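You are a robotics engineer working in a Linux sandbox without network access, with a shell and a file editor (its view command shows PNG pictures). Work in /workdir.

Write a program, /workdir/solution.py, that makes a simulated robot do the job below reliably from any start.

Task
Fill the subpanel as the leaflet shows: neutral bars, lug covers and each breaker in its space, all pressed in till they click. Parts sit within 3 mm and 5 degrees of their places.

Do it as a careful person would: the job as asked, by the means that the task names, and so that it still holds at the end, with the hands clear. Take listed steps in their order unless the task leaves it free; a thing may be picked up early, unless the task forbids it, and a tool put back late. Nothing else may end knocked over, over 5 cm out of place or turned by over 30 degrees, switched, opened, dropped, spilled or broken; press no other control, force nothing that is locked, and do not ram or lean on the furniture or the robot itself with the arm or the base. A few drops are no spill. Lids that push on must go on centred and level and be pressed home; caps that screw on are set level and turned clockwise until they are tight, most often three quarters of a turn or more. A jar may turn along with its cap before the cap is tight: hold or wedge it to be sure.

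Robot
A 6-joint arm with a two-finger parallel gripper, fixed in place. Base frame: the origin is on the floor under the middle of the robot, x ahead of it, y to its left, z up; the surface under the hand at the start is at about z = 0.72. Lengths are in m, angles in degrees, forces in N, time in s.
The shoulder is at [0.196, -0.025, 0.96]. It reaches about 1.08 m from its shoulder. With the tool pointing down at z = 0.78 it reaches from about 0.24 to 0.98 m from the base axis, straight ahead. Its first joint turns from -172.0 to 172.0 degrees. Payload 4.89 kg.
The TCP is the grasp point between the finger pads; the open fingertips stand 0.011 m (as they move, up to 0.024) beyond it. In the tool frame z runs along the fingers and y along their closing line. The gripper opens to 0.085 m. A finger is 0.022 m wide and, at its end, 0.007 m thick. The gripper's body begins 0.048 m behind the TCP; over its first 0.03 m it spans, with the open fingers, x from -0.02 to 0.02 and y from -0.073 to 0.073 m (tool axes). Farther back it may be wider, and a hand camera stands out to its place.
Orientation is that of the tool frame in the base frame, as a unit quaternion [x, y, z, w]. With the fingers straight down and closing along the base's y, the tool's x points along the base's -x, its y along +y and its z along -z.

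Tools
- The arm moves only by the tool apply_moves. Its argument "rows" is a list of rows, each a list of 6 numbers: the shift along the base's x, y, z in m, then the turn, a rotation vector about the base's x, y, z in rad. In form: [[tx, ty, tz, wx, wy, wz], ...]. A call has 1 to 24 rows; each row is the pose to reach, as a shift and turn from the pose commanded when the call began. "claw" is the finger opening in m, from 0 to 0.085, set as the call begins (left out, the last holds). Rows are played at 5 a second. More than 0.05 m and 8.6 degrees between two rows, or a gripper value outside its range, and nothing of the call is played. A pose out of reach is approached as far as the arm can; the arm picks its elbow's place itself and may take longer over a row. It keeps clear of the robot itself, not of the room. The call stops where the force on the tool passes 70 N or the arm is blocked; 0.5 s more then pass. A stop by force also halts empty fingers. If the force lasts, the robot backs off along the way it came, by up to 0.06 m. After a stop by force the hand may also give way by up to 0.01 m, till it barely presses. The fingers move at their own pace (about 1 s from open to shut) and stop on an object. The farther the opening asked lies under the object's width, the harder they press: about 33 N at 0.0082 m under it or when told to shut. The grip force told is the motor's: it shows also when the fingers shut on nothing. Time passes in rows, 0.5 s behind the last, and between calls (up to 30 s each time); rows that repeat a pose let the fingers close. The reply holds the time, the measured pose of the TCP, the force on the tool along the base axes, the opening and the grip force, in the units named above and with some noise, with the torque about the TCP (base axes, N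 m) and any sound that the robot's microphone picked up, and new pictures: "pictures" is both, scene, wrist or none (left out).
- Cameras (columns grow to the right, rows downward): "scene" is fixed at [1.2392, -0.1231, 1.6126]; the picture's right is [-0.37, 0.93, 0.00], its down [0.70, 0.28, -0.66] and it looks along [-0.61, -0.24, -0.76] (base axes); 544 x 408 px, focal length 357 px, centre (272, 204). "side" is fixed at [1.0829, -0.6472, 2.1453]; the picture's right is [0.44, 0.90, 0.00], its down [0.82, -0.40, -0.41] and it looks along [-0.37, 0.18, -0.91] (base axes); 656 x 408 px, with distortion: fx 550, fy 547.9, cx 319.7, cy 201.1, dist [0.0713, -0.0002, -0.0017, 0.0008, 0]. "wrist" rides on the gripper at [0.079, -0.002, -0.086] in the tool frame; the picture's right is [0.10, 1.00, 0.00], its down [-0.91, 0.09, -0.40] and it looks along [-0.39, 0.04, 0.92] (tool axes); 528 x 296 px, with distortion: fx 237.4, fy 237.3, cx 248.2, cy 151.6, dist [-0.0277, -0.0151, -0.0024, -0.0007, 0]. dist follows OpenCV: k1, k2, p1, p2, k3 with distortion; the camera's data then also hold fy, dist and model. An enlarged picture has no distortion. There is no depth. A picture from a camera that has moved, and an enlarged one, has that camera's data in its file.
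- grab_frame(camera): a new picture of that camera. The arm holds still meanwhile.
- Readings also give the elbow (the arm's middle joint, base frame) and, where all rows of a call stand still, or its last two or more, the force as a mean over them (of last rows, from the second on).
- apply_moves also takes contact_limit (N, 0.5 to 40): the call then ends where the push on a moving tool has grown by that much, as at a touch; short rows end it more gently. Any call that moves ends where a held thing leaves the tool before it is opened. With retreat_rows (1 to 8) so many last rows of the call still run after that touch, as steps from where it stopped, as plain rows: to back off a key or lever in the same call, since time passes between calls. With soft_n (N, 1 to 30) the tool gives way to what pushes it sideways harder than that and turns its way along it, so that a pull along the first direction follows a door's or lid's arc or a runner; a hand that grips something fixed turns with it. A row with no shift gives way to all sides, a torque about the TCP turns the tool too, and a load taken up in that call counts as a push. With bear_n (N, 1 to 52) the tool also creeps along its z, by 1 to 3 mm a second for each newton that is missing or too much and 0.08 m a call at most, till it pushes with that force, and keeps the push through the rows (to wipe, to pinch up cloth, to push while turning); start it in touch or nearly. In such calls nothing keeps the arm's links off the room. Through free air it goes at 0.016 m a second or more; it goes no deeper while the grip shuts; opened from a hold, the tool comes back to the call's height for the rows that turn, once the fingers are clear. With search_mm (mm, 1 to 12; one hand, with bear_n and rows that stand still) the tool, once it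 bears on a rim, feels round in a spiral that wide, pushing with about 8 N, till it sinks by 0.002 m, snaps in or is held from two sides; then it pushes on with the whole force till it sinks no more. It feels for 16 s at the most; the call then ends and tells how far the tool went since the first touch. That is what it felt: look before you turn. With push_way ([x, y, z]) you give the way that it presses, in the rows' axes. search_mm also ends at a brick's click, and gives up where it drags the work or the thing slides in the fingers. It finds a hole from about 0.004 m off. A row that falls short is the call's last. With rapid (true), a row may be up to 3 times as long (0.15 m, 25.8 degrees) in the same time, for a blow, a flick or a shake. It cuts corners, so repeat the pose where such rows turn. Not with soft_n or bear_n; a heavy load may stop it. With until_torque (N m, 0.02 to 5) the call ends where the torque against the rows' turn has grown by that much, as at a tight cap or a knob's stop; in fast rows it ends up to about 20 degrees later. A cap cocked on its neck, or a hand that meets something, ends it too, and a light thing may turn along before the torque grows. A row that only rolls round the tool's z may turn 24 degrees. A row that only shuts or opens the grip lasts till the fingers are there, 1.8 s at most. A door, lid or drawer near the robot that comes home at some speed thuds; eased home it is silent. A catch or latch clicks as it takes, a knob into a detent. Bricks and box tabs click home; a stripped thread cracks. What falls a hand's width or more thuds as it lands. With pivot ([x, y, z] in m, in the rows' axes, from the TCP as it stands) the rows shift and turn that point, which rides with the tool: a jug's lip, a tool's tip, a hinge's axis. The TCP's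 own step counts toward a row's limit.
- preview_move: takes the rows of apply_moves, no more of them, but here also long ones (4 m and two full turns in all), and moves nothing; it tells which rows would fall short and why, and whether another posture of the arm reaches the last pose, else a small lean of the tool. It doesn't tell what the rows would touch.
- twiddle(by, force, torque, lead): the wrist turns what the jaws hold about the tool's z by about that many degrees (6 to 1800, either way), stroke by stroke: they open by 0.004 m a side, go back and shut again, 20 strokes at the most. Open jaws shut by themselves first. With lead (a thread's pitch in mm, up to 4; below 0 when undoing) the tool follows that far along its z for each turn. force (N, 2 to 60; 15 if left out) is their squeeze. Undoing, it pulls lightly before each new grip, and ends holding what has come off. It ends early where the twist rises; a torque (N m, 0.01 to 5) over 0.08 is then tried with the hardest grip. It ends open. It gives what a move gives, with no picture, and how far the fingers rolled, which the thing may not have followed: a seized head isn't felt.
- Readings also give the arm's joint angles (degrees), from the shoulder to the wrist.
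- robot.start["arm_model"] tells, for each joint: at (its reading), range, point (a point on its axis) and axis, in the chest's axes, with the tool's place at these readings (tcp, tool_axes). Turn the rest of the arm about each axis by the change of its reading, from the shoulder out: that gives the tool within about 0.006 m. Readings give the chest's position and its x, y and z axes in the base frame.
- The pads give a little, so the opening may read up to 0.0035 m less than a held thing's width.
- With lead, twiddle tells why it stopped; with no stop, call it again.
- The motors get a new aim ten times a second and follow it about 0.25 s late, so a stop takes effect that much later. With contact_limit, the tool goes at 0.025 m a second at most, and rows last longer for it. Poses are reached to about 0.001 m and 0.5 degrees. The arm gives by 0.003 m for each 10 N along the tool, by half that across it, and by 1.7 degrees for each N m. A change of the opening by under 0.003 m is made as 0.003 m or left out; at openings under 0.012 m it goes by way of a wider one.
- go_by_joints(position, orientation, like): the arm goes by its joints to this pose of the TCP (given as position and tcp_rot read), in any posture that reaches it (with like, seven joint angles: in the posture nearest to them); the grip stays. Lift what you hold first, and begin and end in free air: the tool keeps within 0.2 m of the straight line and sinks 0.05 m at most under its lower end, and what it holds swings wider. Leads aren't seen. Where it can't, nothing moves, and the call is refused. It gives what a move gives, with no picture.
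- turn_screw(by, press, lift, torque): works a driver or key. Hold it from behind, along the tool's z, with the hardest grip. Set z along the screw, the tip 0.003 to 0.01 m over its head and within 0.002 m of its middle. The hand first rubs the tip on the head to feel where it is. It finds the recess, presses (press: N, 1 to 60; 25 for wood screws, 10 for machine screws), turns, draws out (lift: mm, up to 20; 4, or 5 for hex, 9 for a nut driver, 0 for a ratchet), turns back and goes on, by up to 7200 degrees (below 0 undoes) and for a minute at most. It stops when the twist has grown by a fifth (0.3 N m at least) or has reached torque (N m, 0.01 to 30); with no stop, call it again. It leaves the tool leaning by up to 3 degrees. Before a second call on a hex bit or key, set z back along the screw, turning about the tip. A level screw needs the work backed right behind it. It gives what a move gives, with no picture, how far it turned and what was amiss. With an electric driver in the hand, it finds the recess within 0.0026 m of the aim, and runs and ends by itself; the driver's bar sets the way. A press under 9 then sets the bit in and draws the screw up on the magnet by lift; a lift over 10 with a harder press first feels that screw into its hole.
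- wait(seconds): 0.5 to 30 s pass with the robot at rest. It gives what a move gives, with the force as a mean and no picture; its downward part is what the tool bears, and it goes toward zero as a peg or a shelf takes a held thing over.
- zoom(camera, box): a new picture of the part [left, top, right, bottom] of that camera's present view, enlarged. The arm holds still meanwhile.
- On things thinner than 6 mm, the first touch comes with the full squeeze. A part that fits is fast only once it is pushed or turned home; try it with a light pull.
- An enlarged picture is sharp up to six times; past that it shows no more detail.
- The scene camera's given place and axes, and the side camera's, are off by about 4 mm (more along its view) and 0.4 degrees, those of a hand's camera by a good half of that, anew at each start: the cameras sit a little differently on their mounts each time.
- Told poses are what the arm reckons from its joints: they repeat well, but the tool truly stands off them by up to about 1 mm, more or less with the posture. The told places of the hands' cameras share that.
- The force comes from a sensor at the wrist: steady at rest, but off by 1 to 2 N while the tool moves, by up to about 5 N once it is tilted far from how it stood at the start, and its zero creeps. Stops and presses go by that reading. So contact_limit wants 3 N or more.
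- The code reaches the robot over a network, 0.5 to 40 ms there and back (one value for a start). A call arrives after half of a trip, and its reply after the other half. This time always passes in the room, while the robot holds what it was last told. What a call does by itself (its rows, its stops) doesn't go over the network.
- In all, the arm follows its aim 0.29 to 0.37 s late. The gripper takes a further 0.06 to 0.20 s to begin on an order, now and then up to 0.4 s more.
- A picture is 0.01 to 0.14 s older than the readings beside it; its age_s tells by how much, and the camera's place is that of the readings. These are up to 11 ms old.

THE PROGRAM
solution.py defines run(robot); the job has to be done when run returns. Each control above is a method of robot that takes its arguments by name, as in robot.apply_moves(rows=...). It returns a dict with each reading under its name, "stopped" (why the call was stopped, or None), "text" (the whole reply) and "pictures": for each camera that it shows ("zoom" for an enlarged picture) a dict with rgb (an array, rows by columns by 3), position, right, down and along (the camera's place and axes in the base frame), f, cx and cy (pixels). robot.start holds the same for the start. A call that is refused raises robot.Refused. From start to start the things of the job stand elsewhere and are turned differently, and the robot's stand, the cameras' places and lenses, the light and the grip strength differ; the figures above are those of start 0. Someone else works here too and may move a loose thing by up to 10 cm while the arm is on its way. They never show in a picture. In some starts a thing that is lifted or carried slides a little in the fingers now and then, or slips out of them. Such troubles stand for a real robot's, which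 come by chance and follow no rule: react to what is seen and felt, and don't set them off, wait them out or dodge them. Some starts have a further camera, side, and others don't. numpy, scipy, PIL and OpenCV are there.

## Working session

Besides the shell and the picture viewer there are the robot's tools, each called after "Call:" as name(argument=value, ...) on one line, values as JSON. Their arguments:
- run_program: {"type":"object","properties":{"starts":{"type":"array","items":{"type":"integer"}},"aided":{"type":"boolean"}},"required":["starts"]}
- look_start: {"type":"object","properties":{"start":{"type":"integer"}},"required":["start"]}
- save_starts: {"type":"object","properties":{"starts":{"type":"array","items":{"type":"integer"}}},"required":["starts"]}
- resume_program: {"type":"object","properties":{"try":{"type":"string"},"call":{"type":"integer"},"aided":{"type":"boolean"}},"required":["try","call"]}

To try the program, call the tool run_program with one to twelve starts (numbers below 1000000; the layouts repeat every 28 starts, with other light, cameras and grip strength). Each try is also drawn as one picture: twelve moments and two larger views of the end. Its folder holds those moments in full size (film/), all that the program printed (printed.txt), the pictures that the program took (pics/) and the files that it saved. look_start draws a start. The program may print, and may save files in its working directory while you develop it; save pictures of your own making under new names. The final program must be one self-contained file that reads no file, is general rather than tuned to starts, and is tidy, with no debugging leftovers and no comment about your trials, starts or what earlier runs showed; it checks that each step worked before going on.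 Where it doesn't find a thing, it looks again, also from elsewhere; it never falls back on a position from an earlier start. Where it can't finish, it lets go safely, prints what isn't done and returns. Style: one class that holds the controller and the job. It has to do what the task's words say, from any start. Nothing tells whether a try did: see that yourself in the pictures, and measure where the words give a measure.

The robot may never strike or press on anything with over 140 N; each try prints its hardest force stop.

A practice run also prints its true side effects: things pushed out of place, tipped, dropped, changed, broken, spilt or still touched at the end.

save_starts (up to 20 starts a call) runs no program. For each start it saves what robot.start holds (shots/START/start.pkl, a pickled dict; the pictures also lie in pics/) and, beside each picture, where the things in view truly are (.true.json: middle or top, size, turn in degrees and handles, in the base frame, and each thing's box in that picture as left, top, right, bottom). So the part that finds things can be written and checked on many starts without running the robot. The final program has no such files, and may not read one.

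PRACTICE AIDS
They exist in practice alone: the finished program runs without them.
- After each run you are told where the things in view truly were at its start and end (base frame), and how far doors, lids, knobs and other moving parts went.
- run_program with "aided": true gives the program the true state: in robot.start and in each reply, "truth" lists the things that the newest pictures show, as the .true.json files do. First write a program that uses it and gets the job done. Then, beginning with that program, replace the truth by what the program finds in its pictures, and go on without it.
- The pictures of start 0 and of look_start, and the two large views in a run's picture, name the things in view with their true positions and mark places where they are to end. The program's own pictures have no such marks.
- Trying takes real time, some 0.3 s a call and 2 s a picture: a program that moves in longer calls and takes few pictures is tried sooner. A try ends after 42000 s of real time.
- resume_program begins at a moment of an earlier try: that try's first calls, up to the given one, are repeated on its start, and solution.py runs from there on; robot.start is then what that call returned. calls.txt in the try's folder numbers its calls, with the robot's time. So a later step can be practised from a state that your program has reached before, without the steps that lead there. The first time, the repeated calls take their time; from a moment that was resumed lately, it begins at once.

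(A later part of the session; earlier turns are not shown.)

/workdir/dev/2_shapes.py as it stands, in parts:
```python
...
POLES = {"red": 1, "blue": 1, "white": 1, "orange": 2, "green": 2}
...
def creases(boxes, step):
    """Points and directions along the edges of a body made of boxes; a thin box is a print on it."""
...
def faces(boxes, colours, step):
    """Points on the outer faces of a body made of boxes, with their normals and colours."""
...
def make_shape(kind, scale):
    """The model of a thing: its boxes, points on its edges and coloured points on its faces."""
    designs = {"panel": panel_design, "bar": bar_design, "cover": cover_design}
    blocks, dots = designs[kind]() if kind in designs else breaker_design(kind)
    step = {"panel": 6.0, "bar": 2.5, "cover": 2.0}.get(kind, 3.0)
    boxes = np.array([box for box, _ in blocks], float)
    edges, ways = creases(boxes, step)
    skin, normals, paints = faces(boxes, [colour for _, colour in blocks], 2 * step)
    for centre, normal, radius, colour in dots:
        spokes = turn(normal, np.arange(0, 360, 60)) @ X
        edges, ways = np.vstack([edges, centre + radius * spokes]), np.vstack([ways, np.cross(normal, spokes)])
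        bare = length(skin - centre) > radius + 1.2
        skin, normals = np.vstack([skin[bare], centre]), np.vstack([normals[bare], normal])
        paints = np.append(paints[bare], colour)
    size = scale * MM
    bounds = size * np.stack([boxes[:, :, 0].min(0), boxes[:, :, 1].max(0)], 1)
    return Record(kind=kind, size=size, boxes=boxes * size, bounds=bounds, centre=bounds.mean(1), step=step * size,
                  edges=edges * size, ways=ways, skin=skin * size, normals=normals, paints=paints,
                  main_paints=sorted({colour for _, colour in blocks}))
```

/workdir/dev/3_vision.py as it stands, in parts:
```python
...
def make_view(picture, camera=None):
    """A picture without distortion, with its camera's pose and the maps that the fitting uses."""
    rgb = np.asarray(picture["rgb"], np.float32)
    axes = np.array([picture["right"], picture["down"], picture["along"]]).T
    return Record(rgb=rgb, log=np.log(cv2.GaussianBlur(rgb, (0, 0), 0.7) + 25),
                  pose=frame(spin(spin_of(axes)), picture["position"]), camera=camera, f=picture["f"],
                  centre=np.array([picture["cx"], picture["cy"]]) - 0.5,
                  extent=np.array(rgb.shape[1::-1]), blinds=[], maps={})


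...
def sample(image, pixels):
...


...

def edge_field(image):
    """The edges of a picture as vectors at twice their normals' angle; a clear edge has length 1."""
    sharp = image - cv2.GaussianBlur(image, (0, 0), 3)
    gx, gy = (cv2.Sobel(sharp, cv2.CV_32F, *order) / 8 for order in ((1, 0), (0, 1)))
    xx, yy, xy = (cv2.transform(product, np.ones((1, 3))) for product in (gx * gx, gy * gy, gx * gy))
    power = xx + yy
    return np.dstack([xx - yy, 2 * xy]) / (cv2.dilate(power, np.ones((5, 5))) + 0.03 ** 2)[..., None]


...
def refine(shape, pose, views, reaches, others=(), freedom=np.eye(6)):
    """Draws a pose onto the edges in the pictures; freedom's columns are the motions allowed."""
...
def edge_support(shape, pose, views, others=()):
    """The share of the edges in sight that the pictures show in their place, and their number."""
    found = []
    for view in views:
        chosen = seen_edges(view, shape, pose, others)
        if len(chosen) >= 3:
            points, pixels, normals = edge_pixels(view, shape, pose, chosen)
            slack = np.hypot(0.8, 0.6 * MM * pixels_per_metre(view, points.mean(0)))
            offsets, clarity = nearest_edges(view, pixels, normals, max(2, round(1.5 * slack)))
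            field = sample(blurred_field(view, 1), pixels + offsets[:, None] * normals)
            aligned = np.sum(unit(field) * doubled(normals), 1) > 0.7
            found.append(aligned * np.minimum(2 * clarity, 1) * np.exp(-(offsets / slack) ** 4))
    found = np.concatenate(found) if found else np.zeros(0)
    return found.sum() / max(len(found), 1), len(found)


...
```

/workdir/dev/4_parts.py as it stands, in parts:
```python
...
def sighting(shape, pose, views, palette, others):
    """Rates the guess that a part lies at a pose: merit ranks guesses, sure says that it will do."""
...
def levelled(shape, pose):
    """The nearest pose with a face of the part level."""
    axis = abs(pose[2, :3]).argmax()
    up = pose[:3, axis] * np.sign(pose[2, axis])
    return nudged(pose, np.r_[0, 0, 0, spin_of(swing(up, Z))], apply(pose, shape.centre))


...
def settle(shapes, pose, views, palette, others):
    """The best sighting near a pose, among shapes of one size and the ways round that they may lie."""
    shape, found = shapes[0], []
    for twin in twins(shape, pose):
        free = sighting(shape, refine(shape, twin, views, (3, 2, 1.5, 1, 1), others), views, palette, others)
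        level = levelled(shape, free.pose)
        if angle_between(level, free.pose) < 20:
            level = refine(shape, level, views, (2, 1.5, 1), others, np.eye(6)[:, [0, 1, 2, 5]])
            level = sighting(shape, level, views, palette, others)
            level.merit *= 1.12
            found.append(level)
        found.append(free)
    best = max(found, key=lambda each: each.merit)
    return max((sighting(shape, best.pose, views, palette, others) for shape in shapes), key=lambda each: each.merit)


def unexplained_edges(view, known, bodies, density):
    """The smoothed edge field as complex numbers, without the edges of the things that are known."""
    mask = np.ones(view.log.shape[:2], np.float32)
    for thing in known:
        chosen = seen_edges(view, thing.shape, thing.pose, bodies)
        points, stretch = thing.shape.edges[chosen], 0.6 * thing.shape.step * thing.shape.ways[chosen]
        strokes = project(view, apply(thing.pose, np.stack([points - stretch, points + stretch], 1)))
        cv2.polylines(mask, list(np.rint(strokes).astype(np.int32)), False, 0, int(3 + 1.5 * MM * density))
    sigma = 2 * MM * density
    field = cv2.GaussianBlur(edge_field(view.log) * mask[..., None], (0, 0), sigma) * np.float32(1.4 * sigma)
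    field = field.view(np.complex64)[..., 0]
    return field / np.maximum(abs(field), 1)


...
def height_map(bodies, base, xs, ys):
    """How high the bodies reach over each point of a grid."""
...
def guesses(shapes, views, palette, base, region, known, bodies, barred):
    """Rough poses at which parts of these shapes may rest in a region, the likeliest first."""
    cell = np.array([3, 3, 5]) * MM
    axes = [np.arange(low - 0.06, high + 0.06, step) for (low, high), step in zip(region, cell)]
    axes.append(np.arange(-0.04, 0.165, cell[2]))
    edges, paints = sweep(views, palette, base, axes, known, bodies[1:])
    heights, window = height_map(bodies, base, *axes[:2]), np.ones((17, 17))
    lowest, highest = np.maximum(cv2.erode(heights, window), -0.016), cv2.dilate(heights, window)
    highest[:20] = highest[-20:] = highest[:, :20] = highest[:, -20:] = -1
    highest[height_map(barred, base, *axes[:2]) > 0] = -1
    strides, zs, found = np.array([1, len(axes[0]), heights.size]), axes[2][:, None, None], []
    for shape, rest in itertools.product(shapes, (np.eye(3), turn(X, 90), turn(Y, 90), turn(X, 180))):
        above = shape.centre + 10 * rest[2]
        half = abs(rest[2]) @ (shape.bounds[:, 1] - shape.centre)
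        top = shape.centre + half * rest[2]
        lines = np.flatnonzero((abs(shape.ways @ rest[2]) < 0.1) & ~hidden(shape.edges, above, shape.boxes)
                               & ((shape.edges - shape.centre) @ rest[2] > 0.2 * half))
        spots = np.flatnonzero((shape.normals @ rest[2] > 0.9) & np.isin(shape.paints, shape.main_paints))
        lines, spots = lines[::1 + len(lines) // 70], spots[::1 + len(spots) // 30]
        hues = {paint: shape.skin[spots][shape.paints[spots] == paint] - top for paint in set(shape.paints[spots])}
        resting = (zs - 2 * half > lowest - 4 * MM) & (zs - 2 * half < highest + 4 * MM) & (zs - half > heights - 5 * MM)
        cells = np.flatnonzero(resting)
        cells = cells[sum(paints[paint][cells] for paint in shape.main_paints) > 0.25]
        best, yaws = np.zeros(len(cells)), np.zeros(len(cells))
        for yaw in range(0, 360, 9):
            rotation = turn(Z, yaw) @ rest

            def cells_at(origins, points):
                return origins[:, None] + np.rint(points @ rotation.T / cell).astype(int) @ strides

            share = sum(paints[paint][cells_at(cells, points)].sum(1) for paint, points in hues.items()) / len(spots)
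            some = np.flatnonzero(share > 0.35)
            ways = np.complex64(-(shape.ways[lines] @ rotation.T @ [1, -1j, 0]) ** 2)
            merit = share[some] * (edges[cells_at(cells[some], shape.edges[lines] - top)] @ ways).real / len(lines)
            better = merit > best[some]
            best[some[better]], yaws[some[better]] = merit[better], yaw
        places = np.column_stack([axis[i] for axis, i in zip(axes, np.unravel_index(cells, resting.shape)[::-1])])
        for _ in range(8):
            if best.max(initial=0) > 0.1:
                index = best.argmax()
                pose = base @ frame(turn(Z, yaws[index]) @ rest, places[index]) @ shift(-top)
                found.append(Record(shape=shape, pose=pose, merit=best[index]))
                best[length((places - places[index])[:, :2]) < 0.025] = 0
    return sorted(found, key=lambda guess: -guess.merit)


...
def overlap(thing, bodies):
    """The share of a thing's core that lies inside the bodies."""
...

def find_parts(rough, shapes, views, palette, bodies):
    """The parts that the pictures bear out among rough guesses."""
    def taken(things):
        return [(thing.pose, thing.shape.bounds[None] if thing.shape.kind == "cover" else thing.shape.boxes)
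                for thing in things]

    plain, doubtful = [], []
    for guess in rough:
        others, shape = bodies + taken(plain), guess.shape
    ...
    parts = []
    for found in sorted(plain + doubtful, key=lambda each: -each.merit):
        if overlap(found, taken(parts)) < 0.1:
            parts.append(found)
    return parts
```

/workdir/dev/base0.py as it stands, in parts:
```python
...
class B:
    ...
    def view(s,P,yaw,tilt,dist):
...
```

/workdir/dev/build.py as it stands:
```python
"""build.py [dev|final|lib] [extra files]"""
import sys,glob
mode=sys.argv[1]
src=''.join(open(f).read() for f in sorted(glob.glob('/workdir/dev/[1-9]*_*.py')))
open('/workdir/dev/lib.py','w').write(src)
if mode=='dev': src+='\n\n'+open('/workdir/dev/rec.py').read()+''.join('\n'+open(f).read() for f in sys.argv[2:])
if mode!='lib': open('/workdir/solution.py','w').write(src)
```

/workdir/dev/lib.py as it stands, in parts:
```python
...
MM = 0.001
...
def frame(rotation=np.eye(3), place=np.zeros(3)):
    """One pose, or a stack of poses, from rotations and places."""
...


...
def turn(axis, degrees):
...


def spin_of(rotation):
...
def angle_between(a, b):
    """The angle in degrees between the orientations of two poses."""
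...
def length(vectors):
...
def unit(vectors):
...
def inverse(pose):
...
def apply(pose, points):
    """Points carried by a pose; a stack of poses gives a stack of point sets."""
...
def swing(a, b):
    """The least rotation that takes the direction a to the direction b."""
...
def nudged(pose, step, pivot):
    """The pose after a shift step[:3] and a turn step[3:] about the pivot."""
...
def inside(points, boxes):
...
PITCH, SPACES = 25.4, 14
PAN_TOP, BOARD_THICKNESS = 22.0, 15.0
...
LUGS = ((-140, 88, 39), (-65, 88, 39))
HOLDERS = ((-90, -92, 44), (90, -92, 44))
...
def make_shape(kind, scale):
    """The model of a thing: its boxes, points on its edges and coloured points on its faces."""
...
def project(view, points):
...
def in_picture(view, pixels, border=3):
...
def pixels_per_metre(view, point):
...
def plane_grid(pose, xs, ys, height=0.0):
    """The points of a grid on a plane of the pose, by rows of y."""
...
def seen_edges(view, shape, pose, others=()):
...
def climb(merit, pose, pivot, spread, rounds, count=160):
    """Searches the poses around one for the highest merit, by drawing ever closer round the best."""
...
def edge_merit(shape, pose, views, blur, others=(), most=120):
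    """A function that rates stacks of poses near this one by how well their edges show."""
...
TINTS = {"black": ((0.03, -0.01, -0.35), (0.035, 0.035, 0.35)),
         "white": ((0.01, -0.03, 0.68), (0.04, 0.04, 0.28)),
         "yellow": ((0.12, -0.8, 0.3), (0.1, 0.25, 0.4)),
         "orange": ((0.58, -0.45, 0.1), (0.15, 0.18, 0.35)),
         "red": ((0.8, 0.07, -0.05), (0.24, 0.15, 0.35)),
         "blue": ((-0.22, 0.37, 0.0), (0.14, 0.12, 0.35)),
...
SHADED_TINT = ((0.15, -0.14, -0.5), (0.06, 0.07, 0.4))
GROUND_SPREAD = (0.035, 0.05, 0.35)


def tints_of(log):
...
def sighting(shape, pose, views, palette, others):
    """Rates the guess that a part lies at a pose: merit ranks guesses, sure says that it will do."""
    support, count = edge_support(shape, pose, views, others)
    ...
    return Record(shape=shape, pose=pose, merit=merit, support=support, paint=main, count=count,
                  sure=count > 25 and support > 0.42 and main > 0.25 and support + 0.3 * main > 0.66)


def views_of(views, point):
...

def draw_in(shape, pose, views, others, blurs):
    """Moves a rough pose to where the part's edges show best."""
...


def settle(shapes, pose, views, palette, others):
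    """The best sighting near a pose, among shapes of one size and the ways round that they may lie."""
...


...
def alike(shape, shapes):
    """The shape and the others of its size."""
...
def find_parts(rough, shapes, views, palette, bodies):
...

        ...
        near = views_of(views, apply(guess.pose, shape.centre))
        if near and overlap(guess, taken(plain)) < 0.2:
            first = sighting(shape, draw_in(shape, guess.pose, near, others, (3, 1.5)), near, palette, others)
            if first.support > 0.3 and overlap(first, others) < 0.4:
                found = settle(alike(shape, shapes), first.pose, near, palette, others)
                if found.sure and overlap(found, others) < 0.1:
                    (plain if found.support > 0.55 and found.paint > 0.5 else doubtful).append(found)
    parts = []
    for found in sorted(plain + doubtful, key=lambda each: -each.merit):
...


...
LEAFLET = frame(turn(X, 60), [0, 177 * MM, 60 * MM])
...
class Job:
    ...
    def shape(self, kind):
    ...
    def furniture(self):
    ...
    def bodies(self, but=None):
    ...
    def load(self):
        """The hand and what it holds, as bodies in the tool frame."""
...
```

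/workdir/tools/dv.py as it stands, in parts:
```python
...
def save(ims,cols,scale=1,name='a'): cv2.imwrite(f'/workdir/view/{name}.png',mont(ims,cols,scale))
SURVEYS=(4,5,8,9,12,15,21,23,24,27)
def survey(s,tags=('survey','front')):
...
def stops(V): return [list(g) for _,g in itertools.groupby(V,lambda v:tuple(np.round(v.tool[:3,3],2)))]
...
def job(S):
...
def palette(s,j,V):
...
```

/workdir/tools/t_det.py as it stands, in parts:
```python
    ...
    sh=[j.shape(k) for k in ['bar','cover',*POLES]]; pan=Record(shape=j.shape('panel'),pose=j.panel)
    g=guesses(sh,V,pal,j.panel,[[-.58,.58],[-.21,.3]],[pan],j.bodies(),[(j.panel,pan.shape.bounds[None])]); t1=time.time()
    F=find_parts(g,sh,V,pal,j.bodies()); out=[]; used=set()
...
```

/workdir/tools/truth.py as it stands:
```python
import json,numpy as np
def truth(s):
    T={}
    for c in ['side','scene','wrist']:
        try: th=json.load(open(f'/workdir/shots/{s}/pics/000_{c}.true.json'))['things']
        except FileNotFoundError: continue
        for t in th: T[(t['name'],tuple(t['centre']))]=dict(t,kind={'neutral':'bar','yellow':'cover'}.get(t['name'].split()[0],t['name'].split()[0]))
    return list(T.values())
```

```bash
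cd /workdir && cat >> tools/dv.py <<'E'
def crops(V,sh,P,n=4,size=.06,px=260,over=True,g=.75):
    c=apply(P,sh.centre); out=[]
    W=sorted([v for v in V if in_picture(v,project(v,c),25)],key=lambda v:-np.min(np.r_[project(v,c),v.extent-project(v,c)]))
    W=[min(T,key=W.index) for T in stops([v for v in V if any(v is w for w in W)])] if 0 else W
    for v in W[:n]:
        r=size*pixels_per_metre(v,c); m=project(v,c); z=px/2/r
        im=cv2.warpAffine((255*(v.rgb[...,::-1]/255)**g).astype(np.uint8),np.array([[z,0,px/2-z*m[0]],[0,z,px/2-z*m[1]]]),(px,px),flags=cv2.INTER_CUBIC)
        if over:
            for p in (project(v,apply(P,sh.edges[seen_edges(v,sh,P)]))-m)*z+px/2: cv2.circle(im,(int(p[0]*8),int(p[1]*8)),4,(0,255,0),-1,cv2.LINE_AA,3)
        out.append(im)
    return out+[np.zeros((px,px,3),np.uint8)]*(n-len(out))
E
python3 - <<'E'
import sys; sys.path.insert(0,'/workdir/tools')
from dv import *
G=pickle.load(open('/workdir/tools/gt.pkl','rb')); ims=[]
for s,idx in((5,[7]),(9,[7,11]),(21,[0,1,3]),(8,[0]),(24,[1])):
    S,V=survey(s); F=pickle.load(open(f'/workdir/runs/011_start{s}/found.pkl','rb'))
    for i in idx:
        k,P=G[s][i][:2]; sh=make_shape(k,S['scale']); c=apply(P,sh.centre)
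        f=[Q for kk,Q in F if kk==k and length(apply(Q,sh.centre)-c)<.01]
        ims+=crops(V,sh,f[0] if f else P,3,.03 if k=='cover' else .055)
save(ims,6)
E
```

```text
(no output)
```

View /workdir/view/a.png

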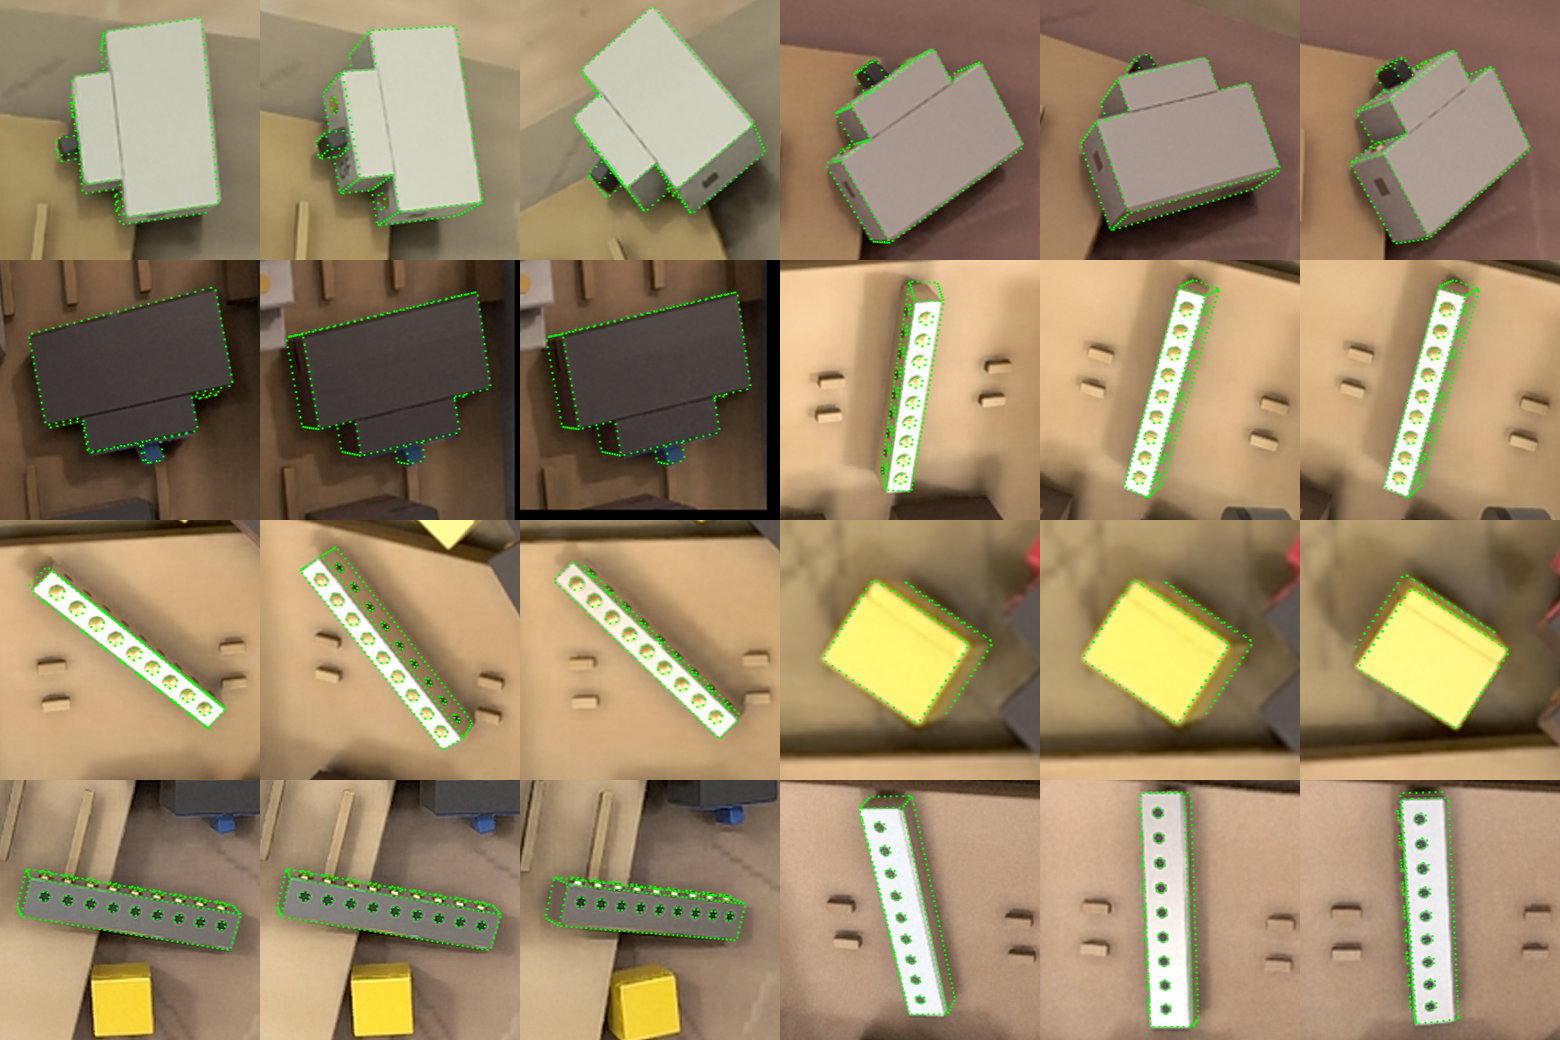

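```bash
cd /workdir && python3 - <<'E'
p='/workdir/dev/2_shapes.py'; s=open(p).read()
s=s.replace('''    skin, normals, paints = faces(''','''    if kind == "cover" or kind in POLES:
        top = boxes[-1:] if kind == "cover" else boxes[1:2]
        seam, along = creases(top, step)
        keep = (seam[:, 2] == top[0, 2, 0]) & ((along[:, 1] == 1) | (kind == "cover"))
        edges, ways = np.vstack([edges, seam[keep]]), np.vstack([ways, along[keep]])
    skin, normals, paints = faces(''')
open(p,'w').write(s)
p='/workdir/dev/3_vision.py'; s=open(p).read()
s=s.replace("blinds=[], maps={})","blinds=[], maps={}, fresh=np.ones(rgb.shape[:2], np.float32))")
s=s.replace('''def edge_field(image):''','''def strike_edges(mask, view, thing, others):
    """Clears a mask of the picture along the edges of a thing."""
    chosen = seen_edges(view, thing.shape, thing.pose, others)
    points, stretch = thing.shape.edges[chosen], 0.6 * thing.shape.step * thing.shape.ways[chosen]
    strokes = project(view, apply(thing.pose, np.stack([points - stretch, points + stretch], 1)))
    width = 3 + 1.5 * MM * min(pixels_per_metre(view, thing.pose[:3, 3]), view.f / 0.15)
    cv2.polylines(mask, list(np.rint(strokes).astype(np.int32)), False, 0, int(width))


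def edge_field(image):''')
s=s.replace('''            found.append(aligned * np.minimum(2 * clarity, 1) * np.exp(-(offsets / slack) ** 4))
''','''            shown = aligned * np.minimum(2 * clarity, 1) * np.exp(-(offsets / slack) ** 4)
            found.append(shown[sample(view.fresh, pixels) > 0.5])
''')
s=s.replace('''that the pictures show in their place, and their number."""''','''that the pictures show in their place, and their number.

    Where a picture's edges are known to belong to something else, they count neither way.
    """''')
open(p,'w').write(s)
p='/workdir/dev/4_parts.py'; s=open(p).read()
a=s.index("    mask = np.ones(view.log"); b=s.index("    sigma = 2 * MM * density")
s=s[:a]+'''    mask = view.fresh.copy()
    for thing in known:
        strike_edges(mask, view, thing, bodies)
'''+s[b:]
s=s.replace('''        level = levelled(shape, free.pose)
        if angle_between(level, free.pose) < 20:
            level = refine(shape, level, views, (2, 1.5, 1), others, np.eye(6)[:, [0, 1, 2, 5]])
            level = sighting(shape, level, views, palette, others)
            level.merit *= 1.12
            found.append(level)
        found.append(free)
''','''        level = levelled(shape, free.pose)
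        if angle_between(level, free.pose) < 28:
            level = refine(shape, level, views, (3, 2, 1.5, 1), others, np.eye(6)[:, [0, 1, 2, 5]])
            level = sighting(shape, level, views, palette, others)
            level.merit *= 1.5 if shape.kind == "bar" else 1.15
            found.append(level)
        found.append(free)
''')
s=s.replace('''    up = pose[:3, axis] * np.sign(pose[2, axis])
    return nudged(pose, np.r_[0, 0, 0, spin_of(swing(up, Z))], apply(pose, shape.centre))''','''    up = pose[:3, axis] * np.sign(pose[2, axis])
    top = apply(pose, shape.centre) + up * (shape.bounds[axis, 1] - shape.centre[axis])
    return nudged(pose, np.r_[0, 0, 0, spin_of(swing(up, Z))], top)''')
s=s.replace('''        best, yaws = np.zeros(len(cells)), np.zeros(len(cells))
        for yaw in range(0, 360, 9):
            rotation = turn(Z, yaw) @ rest

            def cells_at(origins, points):
                return origins[:, None] + np.rint(points @ rotation.T / cell).astype(int) @ strides

            share = sum(paints[paint][cells_at(cells, points)].sum(1) for paint, points in hues.items()) / len(spots)
            some = np.flatnonzero(share > 0.35)
            ways = np.complex64(-(shape.ways[lines] @ rotation.T @ [1, -1j, 0]) ** 2)
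            merit = share[some] * (edges[cells_at(cells[some], shape.edges[lines] - top)] @ ways).real / len(lines)
            better = merit > best[some]
            best[some[better]], yaws[some[better]] = merit[better], yaw
''','''        uneven = (highest - lowest).ravel()[cells % heights.size] > 8 * MM
        best, turns = np.zeros(len(cells)), np.zeros((len(cells), 3, 3))
        for yaw, lean in itertools.product(range(0, 360, 9), (0, -14, 14)):
            rotation, some = turn(Z, yaw) @ turn(Y, lean) @ rest, np.flatnonzero(uneven | (lean == 0))

            def cells_at(points):
                return cells[some, None] + np.rint(points @ rotation.T / cell).astype(int) @ strides

            share = sum(paints[paint][cells_at(points)].sum(1) for paint, points in hues.items()) / len(spots)
            some, share = some[share > 0.35], share[share > 0.35]
            ways = np.complex64(-(shape.ways[lines] @ rotation.T @ [1, -1j, 0]) ** 2)
            merit = share * (edges[cells_at(shape.edges[lines] - top)] @ ways).real / len(lines)
            better = merit > best[some]
            best[some[better]], turns[some[better]] = merit[better], rotation
''')
s=s.replace("frame(turn(Z, yaws[index]) @ rest, places[index])","frame(turns[index], places[index])")
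s=s.replace("highest[height_map(barred, base, *axes[:2]) > 0] = -1","highest[height_map(barred, base, *axes[:2]) > 0] = -1\n    highest = np.minimum(highest, 0.012 if barred else 0.07)")
s=s.replace('''def find_parts(''','''def rests(thing, bodies):
    """Whether the bodies touch a thing so that it would stay where it is."""
    points, centre = apply(thing.pose, thing.shape.edges), apply(thing.pose, thing.shape.centre)
    touching = np.zeros(len(points), bool)
    for pose, boxes in bodies:
        touching |= inside(apply(inverse(pose), points), boxes + [-4 * MM, 4 * MM])
    if not touching.any() or points[touching, 2].min() > centre[2]:
        return False
    hull = cv2.convexHull(np.float32((points[touching] - centre)[:, :2] / MM))
    return cv2.pointPolygonTest(hull, (0, 0), True) > -12


def find_parts(''')
s=s.replace('''        if overlap(found, taken(parts)) < 0.1:
            parts.append(found)
    return parts''','''        if overlap(found, taken(parts)) < 0.1:
            parts.append(found)
    return [part for part in parts if rests(part, bodies + taken(other for other in parts if other is not part))]''')
open(p,'w').write(s)
p='/workdir/tools/t_det.py'; s=open(p).read()
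s=s.replace("    g=guesses(","    for v in V: strike_edges(v.fresh,v,pan,j.furniture()[1:])\n    g=guesses(").replace("[pan],j.bodies()","[],j.bodies()")
open(p,'w').write(s)
E
python3 dev/build.py lib
export OMP_NUM_THREADS=1 OPENBLAS_NUM_THREADS=1; python3 tools/t_det.py 4 5 8 9 12 > /tmp/a & python3 tools/t_det.py 15 21 23 24 27 > /tmp/b; wait; cat /tmp/a /tmp/b | sed -E 's/ (or|re|bl|wh|gr)0:[6-9][0-9],[0-9]+//g'
```

```text
4 7+12s 150 ba90:73,93 ba0:70,89 co0:84,82 co90:72,87 ANG179 re90:71,61 wh89:68,98 gr90:67,82 | FALSE []
5 6+11s 93 ba90:63,97 ba0:63,81 co0:72,99 co33:70,99 TILT27 wh90:65,95 ANG179 bl0:57,89 wh89:70,95 | FALSE []
8 8+13s 124 ba90:70,73 TILT81 ba0:78,88 co0:80,95 co0:80,95 wh99:76,45 bl93:72,92 wh90:70,96 | FALSE []
9 8+12s 159 ba0:67,94 D2.0 ba90:69,95 co0:73,89 co90:82,99 wh81:71,73 ANG179 bl90:70,88 bl90:73,55 ANG178 re105:74,96 bl0:59,94 gr90:59,76 | FALSE []
12 7+11s 126 ba0:70,90 ba0:74,92 co0:70,91 co90:71,98 re0:59,71 wh90:69,69 bl0:57,92 re0:57,71 re74:64,55 | FALSE []
15 8+14s 125 ba0:78,98 ba0:81,94 co0:83,73 co0:80,79 re90:69,84 wh90:66,96 wh111:73,29 | FALSE []
21 7+14s 149 ba0:72,92 D2.2 ba0:60,97 co0:76,90 co90:78,90 wh90:62,87 bl77:58,96 re0:56,94 wh90:71,67 re101:76,95 bl0:56,89 | FALSE []
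23 8+15s 157 ba90:77,99 ba90:64,93 co0:67,65 co90:72,87 D1.7 bl0:59,95 bl71:61,96 bl0:58,94 re90:67,76 | FALSE []
24 7+13s 105 ba90:66,94 ba90:MISS co0:72,90 co180:73,85 re0:59,88 D2.4 bl100:66,91 | FALSE [('bar', '0.64 0.54 176', array([-0.08, -0.13,  0.05]))]
27 8+14s 134 ba90:66,98 ba0:70,97 co180:71,83 co0:76,79 wh90:64,97 bl107:73,92 bl0:58,93 | FALSE [('green', '0.57 0.32 199', array([ 0.17, -0.17,  0.06]))]
```

```bash
cd /workdir && cat > /tmp/t.py <<'E'
import sys; sys.path.insert(0,'/workdir/tools')
from dv import *
G=pickle.load(open('/workdir/tools/gt.pkl','rb')); ims=[]
for s in (24,27):
    S,V=survey(s); j=job(S); pal=palette(s,j,V); F=pickle.load(open(f'/workdir/runs/011_start{s}/found.pkl','rb'))
    for k,P in F:
        if min(length(P[:3,3]-r[1][:3,3]) for r in G[s])>.03: ims+=crops(V,j.shape(k),P,6,.07)
    if s==24:
        sh=j.shape('bar'); P=G[s][1][1]; c=apply(P,sh.centre); pan=Record(shape=j.shape('panel'),pose=j.panel)
        for v in V: strike_edges(v.fresh,v,pan,j.furniture()[1:])
        g=guesses([sh],V,pal,j.panel,[[.2,.4],[0,.2]],[],j.bodies(),[(j.panel,pan.shape.bounds[None])])
        for x in g[:8]:
            W=views_of(V,c); Q=draw_in(sh,x.pose,W,j.bodies(),(3,1.5)); f=settle([sh],Q,W,pal,j.bodies())
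            print(round(x.merit,2),(apply(x.pose,sh.centre)-c)*1000,x.pose[2,:3],(apply(Q,sh.centre)-c)*1000,Q[2,:3],(apply(f.pose,sh.centre)-c)*1000,f.pose[2,:3],'%.2f %.2f %.2f'%(f.support,f.paint,overlap(f,j.bodies())),rests(f,j.bodies()))
save(ims,6)
E
python3 /tmp/t.py
```

```text
0.62 [0.41 2.66 1.19] [ 0.  0. -1.] [-0.35 -0.6  -4.07] [ 0.03  0.31 -0.95] [0.22 0.28 0.24] [-0.  1. -0.] 0.66 0.84 0.00 True
0.39 [-1.79  0.62 -0.85] [0. 1. 0.] [-1.46 -1.74  1.99] [0.   0.98 0.19] [-2.4  -2.7   0.98] [-0.  1. -0.] 0.45 0.61 0.00 True
0.31 [ 20.97 -15.1    1.19] [ 0.  0. -1.] [-4.67 -1.22 -2.97] [ 0.25  0.2  -0.95] [-3.97 -1.37 -2.49] [ 0.23 -0.95 -0.23] 0.32 0.72 0.39 True
0.26 [-17.95  22.45   1.19] [ 0.  0. -1.] [-2.89  6.23  8.64] [-0.6   0.25 -0.76] [-3.08  6.49  7.16] [-0.59  0.27 -0.76] 0.31 0.73 0.31 True
0.25 [-1.79  0.62  1.19] [0. 0. 1.] [-2.21 -2.52 -3.3 ] [ 0.   -0.09  1.  ] [-0.25 -0.28 -0.53] [0. 1. 0.] 0.55 0.85 0.00 True
0.17 [-82.16 -49.37  47.25] [-0.97  0.   -0.24] [-81.96 -41.39  37.77] [-0.83 -0.56  0.01] [-83.33 -41.46  38.45] [-0.83  0.55  0.02] 0.20 0.00 0.10 True
0.16 [ 18.77 -17.14  -0.85] [0. 1. 0.] [-0.21 -1.9  -3.35] [0.09 0.99 0.06] [0.19 0.24 0.18] [-0.  1. -0.] 0.66 0.84 0.00 True
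0.15 [-112.02    4.77   55.78] [-1.  0.  0.] [-107.     -9.82  -10.63] [-0.99  0.17 -0.01] [-108.26   -8.95  -11.81] [-0.99 -0.16 -0.04] 0.31 0.00 1.00 True
```

View /workdir/view/a.png

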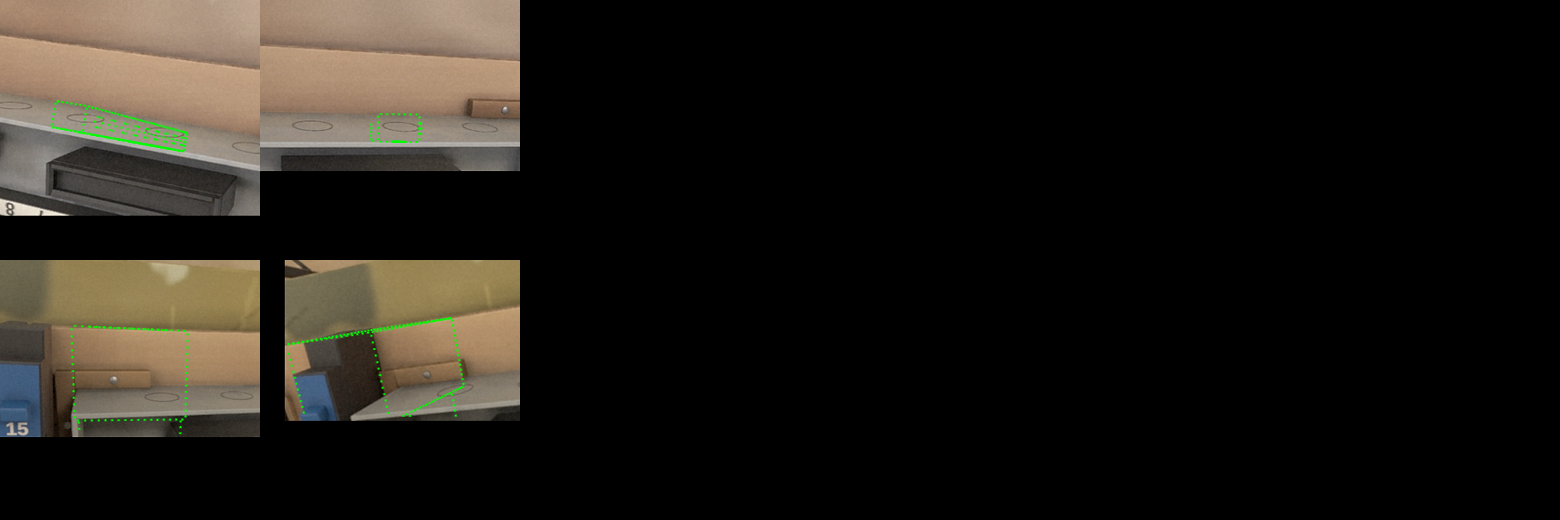

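```bash
cd /workdir && python3 - <<'E'
p='/workdir/dev/4_parts.py'; s=open(p).read()
a=s.index('def draw_in('); b=s.index('def settle(')
s=s[:a]+'''def draw_in(shape, pose, views, others, blurs, freedom=np.eye(6)):
    """Moves a rough pose to where the part's edges show best."""
    sizes = np.r_[1.0, 1.0, 1.5, np.array([2, 2, 1]) / length(shape.bounds[:, 1] - shape.centre)]
    for blur in np.array(blurs) * MM:
        spread = freedom @ freedom.T * blur * sizes
        pose = climb(edge_merit(shape, pose, views, blur, others), pose, apply(pose, shape.centre),
                     spread @ spread.T + 1e-12 * np.eye(6), 5)
    return refine(shape, pose, views, (2, 1.5), others, freedom)


'''+s[b:]
s=s.replace("others, np.eye(6)[:, [0, 1, 2, 5]])","others, LEVEL)").replace("GROUND_SPREAD = (0.035, 0.05, 0.35)\n","GROUND_SPREAD = (0.035, 0.05, 0.35)\nLEVEL = np.eye(6)[:, [0, 1, 2, 5]]  # the motions that keep a thing level\n")
s=s.replace('''        if near and overlap(guess, taken(plain)) < 0.2:
            first = sighting(shape, draw_in(shape, guess.pose, near, others, (3, 1.5)), near, palette, others)
            if first.support > 0.3 and overlap(first, others) < 0.4:
                found = settle(alike(shape, shapes), first.pose, near, palette, others)
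                if found.sure and overlap(found, others) < 0.1:
                    (plain if found.support > 0.55 and found.paint > 0.5 else doubtful).append(found)
''','''        if not near or overlap(guess, taken(plain)) > 0.2:
            continue
        level = angle_between(guess.pose, levelled(shape, guess.pose)) < 1
        for freedom in (LEVEL, np.eye(6)) if level else (np.eye(6),):
            first = sighting(shape, draw_in(shape, guess.pose, near, others, (3, 1.5), freedom), near, palette, others)
            if first.support > 0.3 and overlap(first, others) < 0.45:
                found = settle(alike(shape, shapes), first.pose, near, palette, others)
                if found.sure and overlap(found, others) < 0.1:
                    (plain if found.plain else doubtful).append(found)
                    if found.plain:
                        break
''')
s=s.replace('''support + 0.3 * main > 0.66)''','''support + 0.3 * main > 0.66,
                  plain=support > 0.55 and support + 0.3 * main > 0.8)''')
s=s.replace('''merit ranks guesses, sure says that it will do."""''','''merit ranks guesses, sure and plain grade them."""''')
s+='''

def read_spaces(sheet):
    """The colours of the spaces in the leaflet's drawing from above, given a square-on picture of it."""
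    bright = sheet.mean(2)
    level = (np.percentile(bright, 15) + np.percentile(bright, 80)) / 2
    dark = cv2.morphologyEx(np.uint8(bright < level), cv2.MORPH_OPEN, np.ones((7, 7)))
    outlines = cv2.findContours(dark, cv2.RETR_EXTERNAL, cv2.CHAIN_APPROX_SIMPLE)[0]
    for outline in sorted(outlines, key=cv2.contourArea, reverse=True)[:3]:
        left, top, wide, high = cv2.boundingRect(outline)
        if abs(wide / high - 210.4 / 128.2) > 0.12 or cv2.contourArea(outline) < 0.9 * wide * high:
            continue

        def tint_at(xs, ys):
            spots = plane_grid(np.eye(4), xs, ys)[..., :2] * wide / 420.8 + [left + wide / 2, top + high / 2]
            return np.median(tints_of(sample(sheet, spots)).reshape(-1, 3), 0)

        grey, colours = tint_at(np.arange(-30.0, 25, 5), np.arange(65.0, 110, 5)), []
        for space in range(SPACES):
            tint = tint_at((space - 6.5) * PITCH + np.arange(-6, 7, 2), np.r_[-16:-11, 4:16] * 1.0) - grey
            hues = {name: unit(np.array(TINTS[name][0][:2])) @ unit(tint[:2]) for name in POLES if name != "white"}
            colours.append(max(hues, key=hues.get) if length(tint[:2]) > 0.2 else "white" if tint[2] > 0.1 else None)
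        return colours
    return [None]


def seats_for(colours):
    """The kinds and places of all parts in the order of the work, or None if the colours make no sense."""
    seats, space = [("bar", place) for place in HOLDERS] + [("cover", place) for place in LUGS], 0
    while space < SPACES:
        kind = colours[space]
        if kind is None or colours[space:space + POLES[kind]] != [kind] * POLES[kind]:
            return None
        seats.append((kind, ((space + (POLES[kind] - SPACES) / 2) * PITCH, 0, PAN_TOP)))
        space += POLES[kind]
    return seats
'''
open(p,'w').write(s)
E
python3 dev/build.py lib; python3 - <<'E'
import sys; sys.path.insert(0,'/workdir/tools')
from dv import *
import lib
ims=[]
for s in SURVEYS:
    S,V=survey(s,('leaflet',)); v=V[0]
    sheet=sample(v.log,project(v,plane_grid(S['panel']@LEAFLET,np.arange(.09,.208,.00025),np.arange(.02,.108,.00025))))
    T=[]; old=lib.tints_of
    lib.tints_of=lambda x:(T.append(np.median(old(x).reshape(-1,3),0)),old(x))[1]
    c=read_spaces(sheet); lib.tints_of=old; T=np.array(T)
    print(s,''.join(x[0] if x else '?' for x in c),*( (T[[1,3,5,6,14]]-T[0]) if len(T) else []))
    ims.append(np.uint8(np.clip(np.exp(sheet)-25,0,255))[::-1,:,::-1])
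save(ims,5,.6)
E
```

```text
4 oorrwbbrbwrbgg [ 0.55 -0.55 -0.12] [ 0.82 -0.06 -0.28] [ 0.01 -0.06  0.38] [-0.22  0.47 -0.21] [-0.53 -0.43 -0.31]
5 oorrwbbrbwrbgg [ 0.53 -0.43 -0.07] [ 0.74 -0.04 -0.25] [ 0.03 -0.05  0.38] [-0.19  0.41 -0.2 ] [-0.44 -0.36 -0.28]
8 oorrwbbrbwrbgg [ 0.48 -0.41 -0.06] [ 0.67 -0.07 -0.25] [ 0.02 -0.05  0.41] [-0.17  0.4  -0.21] [-0.43 -0.34 -0.27]
9 oorrwbbrbwrbgg [ 0.54 -0.19 -0.01] [ 0.72  0.15 -0.19] [ 0.03 -0.05  0.38] [-0.23  0.32 -0.21] [-0.41 -0.39 -0.27]
12 oorrwbbrbwrbgg [ 0.48 -0.38 -0.03] [ 0.67 -0.02 -0.22] [ 0.02 -0.05  0.39] [-0.18  0.39 -0.2 ] [-0.42 -0.33 -0.25]
15 oorrwbbrbwrbgg [ 0.43 -0.46 -0.07] [ 0.62 -0.12 -0.25] [ 0.02 -0.05  0.39] [-0.15  0.39 -0.2 ] [-0.4  -0.28 -0.25]
21 oorrwbbrbwrbgg [ 0.49 -0.4  -0.06] [ 0.72 -0.01 -0.24] [ 0.01 -0.05  0.39] [-0.21  0.4  -0.22] [-0.44 -0.36 -0.29]
23 oorrwbbrbwrbgg [ 0.51 -0.29 -0.03] [ 0.72  0.09 -0.21] [ 0.02 -0.05  0.39] [-0.23  0.36 -0.22] [-0.44 -0.4  -0.29]
24 rrrrwbbrbwrbgg [ 0.54 -0.15 -0.01] [ 0.72  0.18 -0.18] [ 0.03 -0.05  0.4 ] [-0.24  0.31 -0.24] [-0.4  -0.41 -0.28]
27 oorrwbbrbwrbgg [ 0.45 -0.42 -0.05] [ 0.65 -0.08 -0.24] [ 0.02 -0.06  0.4 ] [-0.16  0.38 -0.21] [-0.41 -0.31 -0.26]
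```

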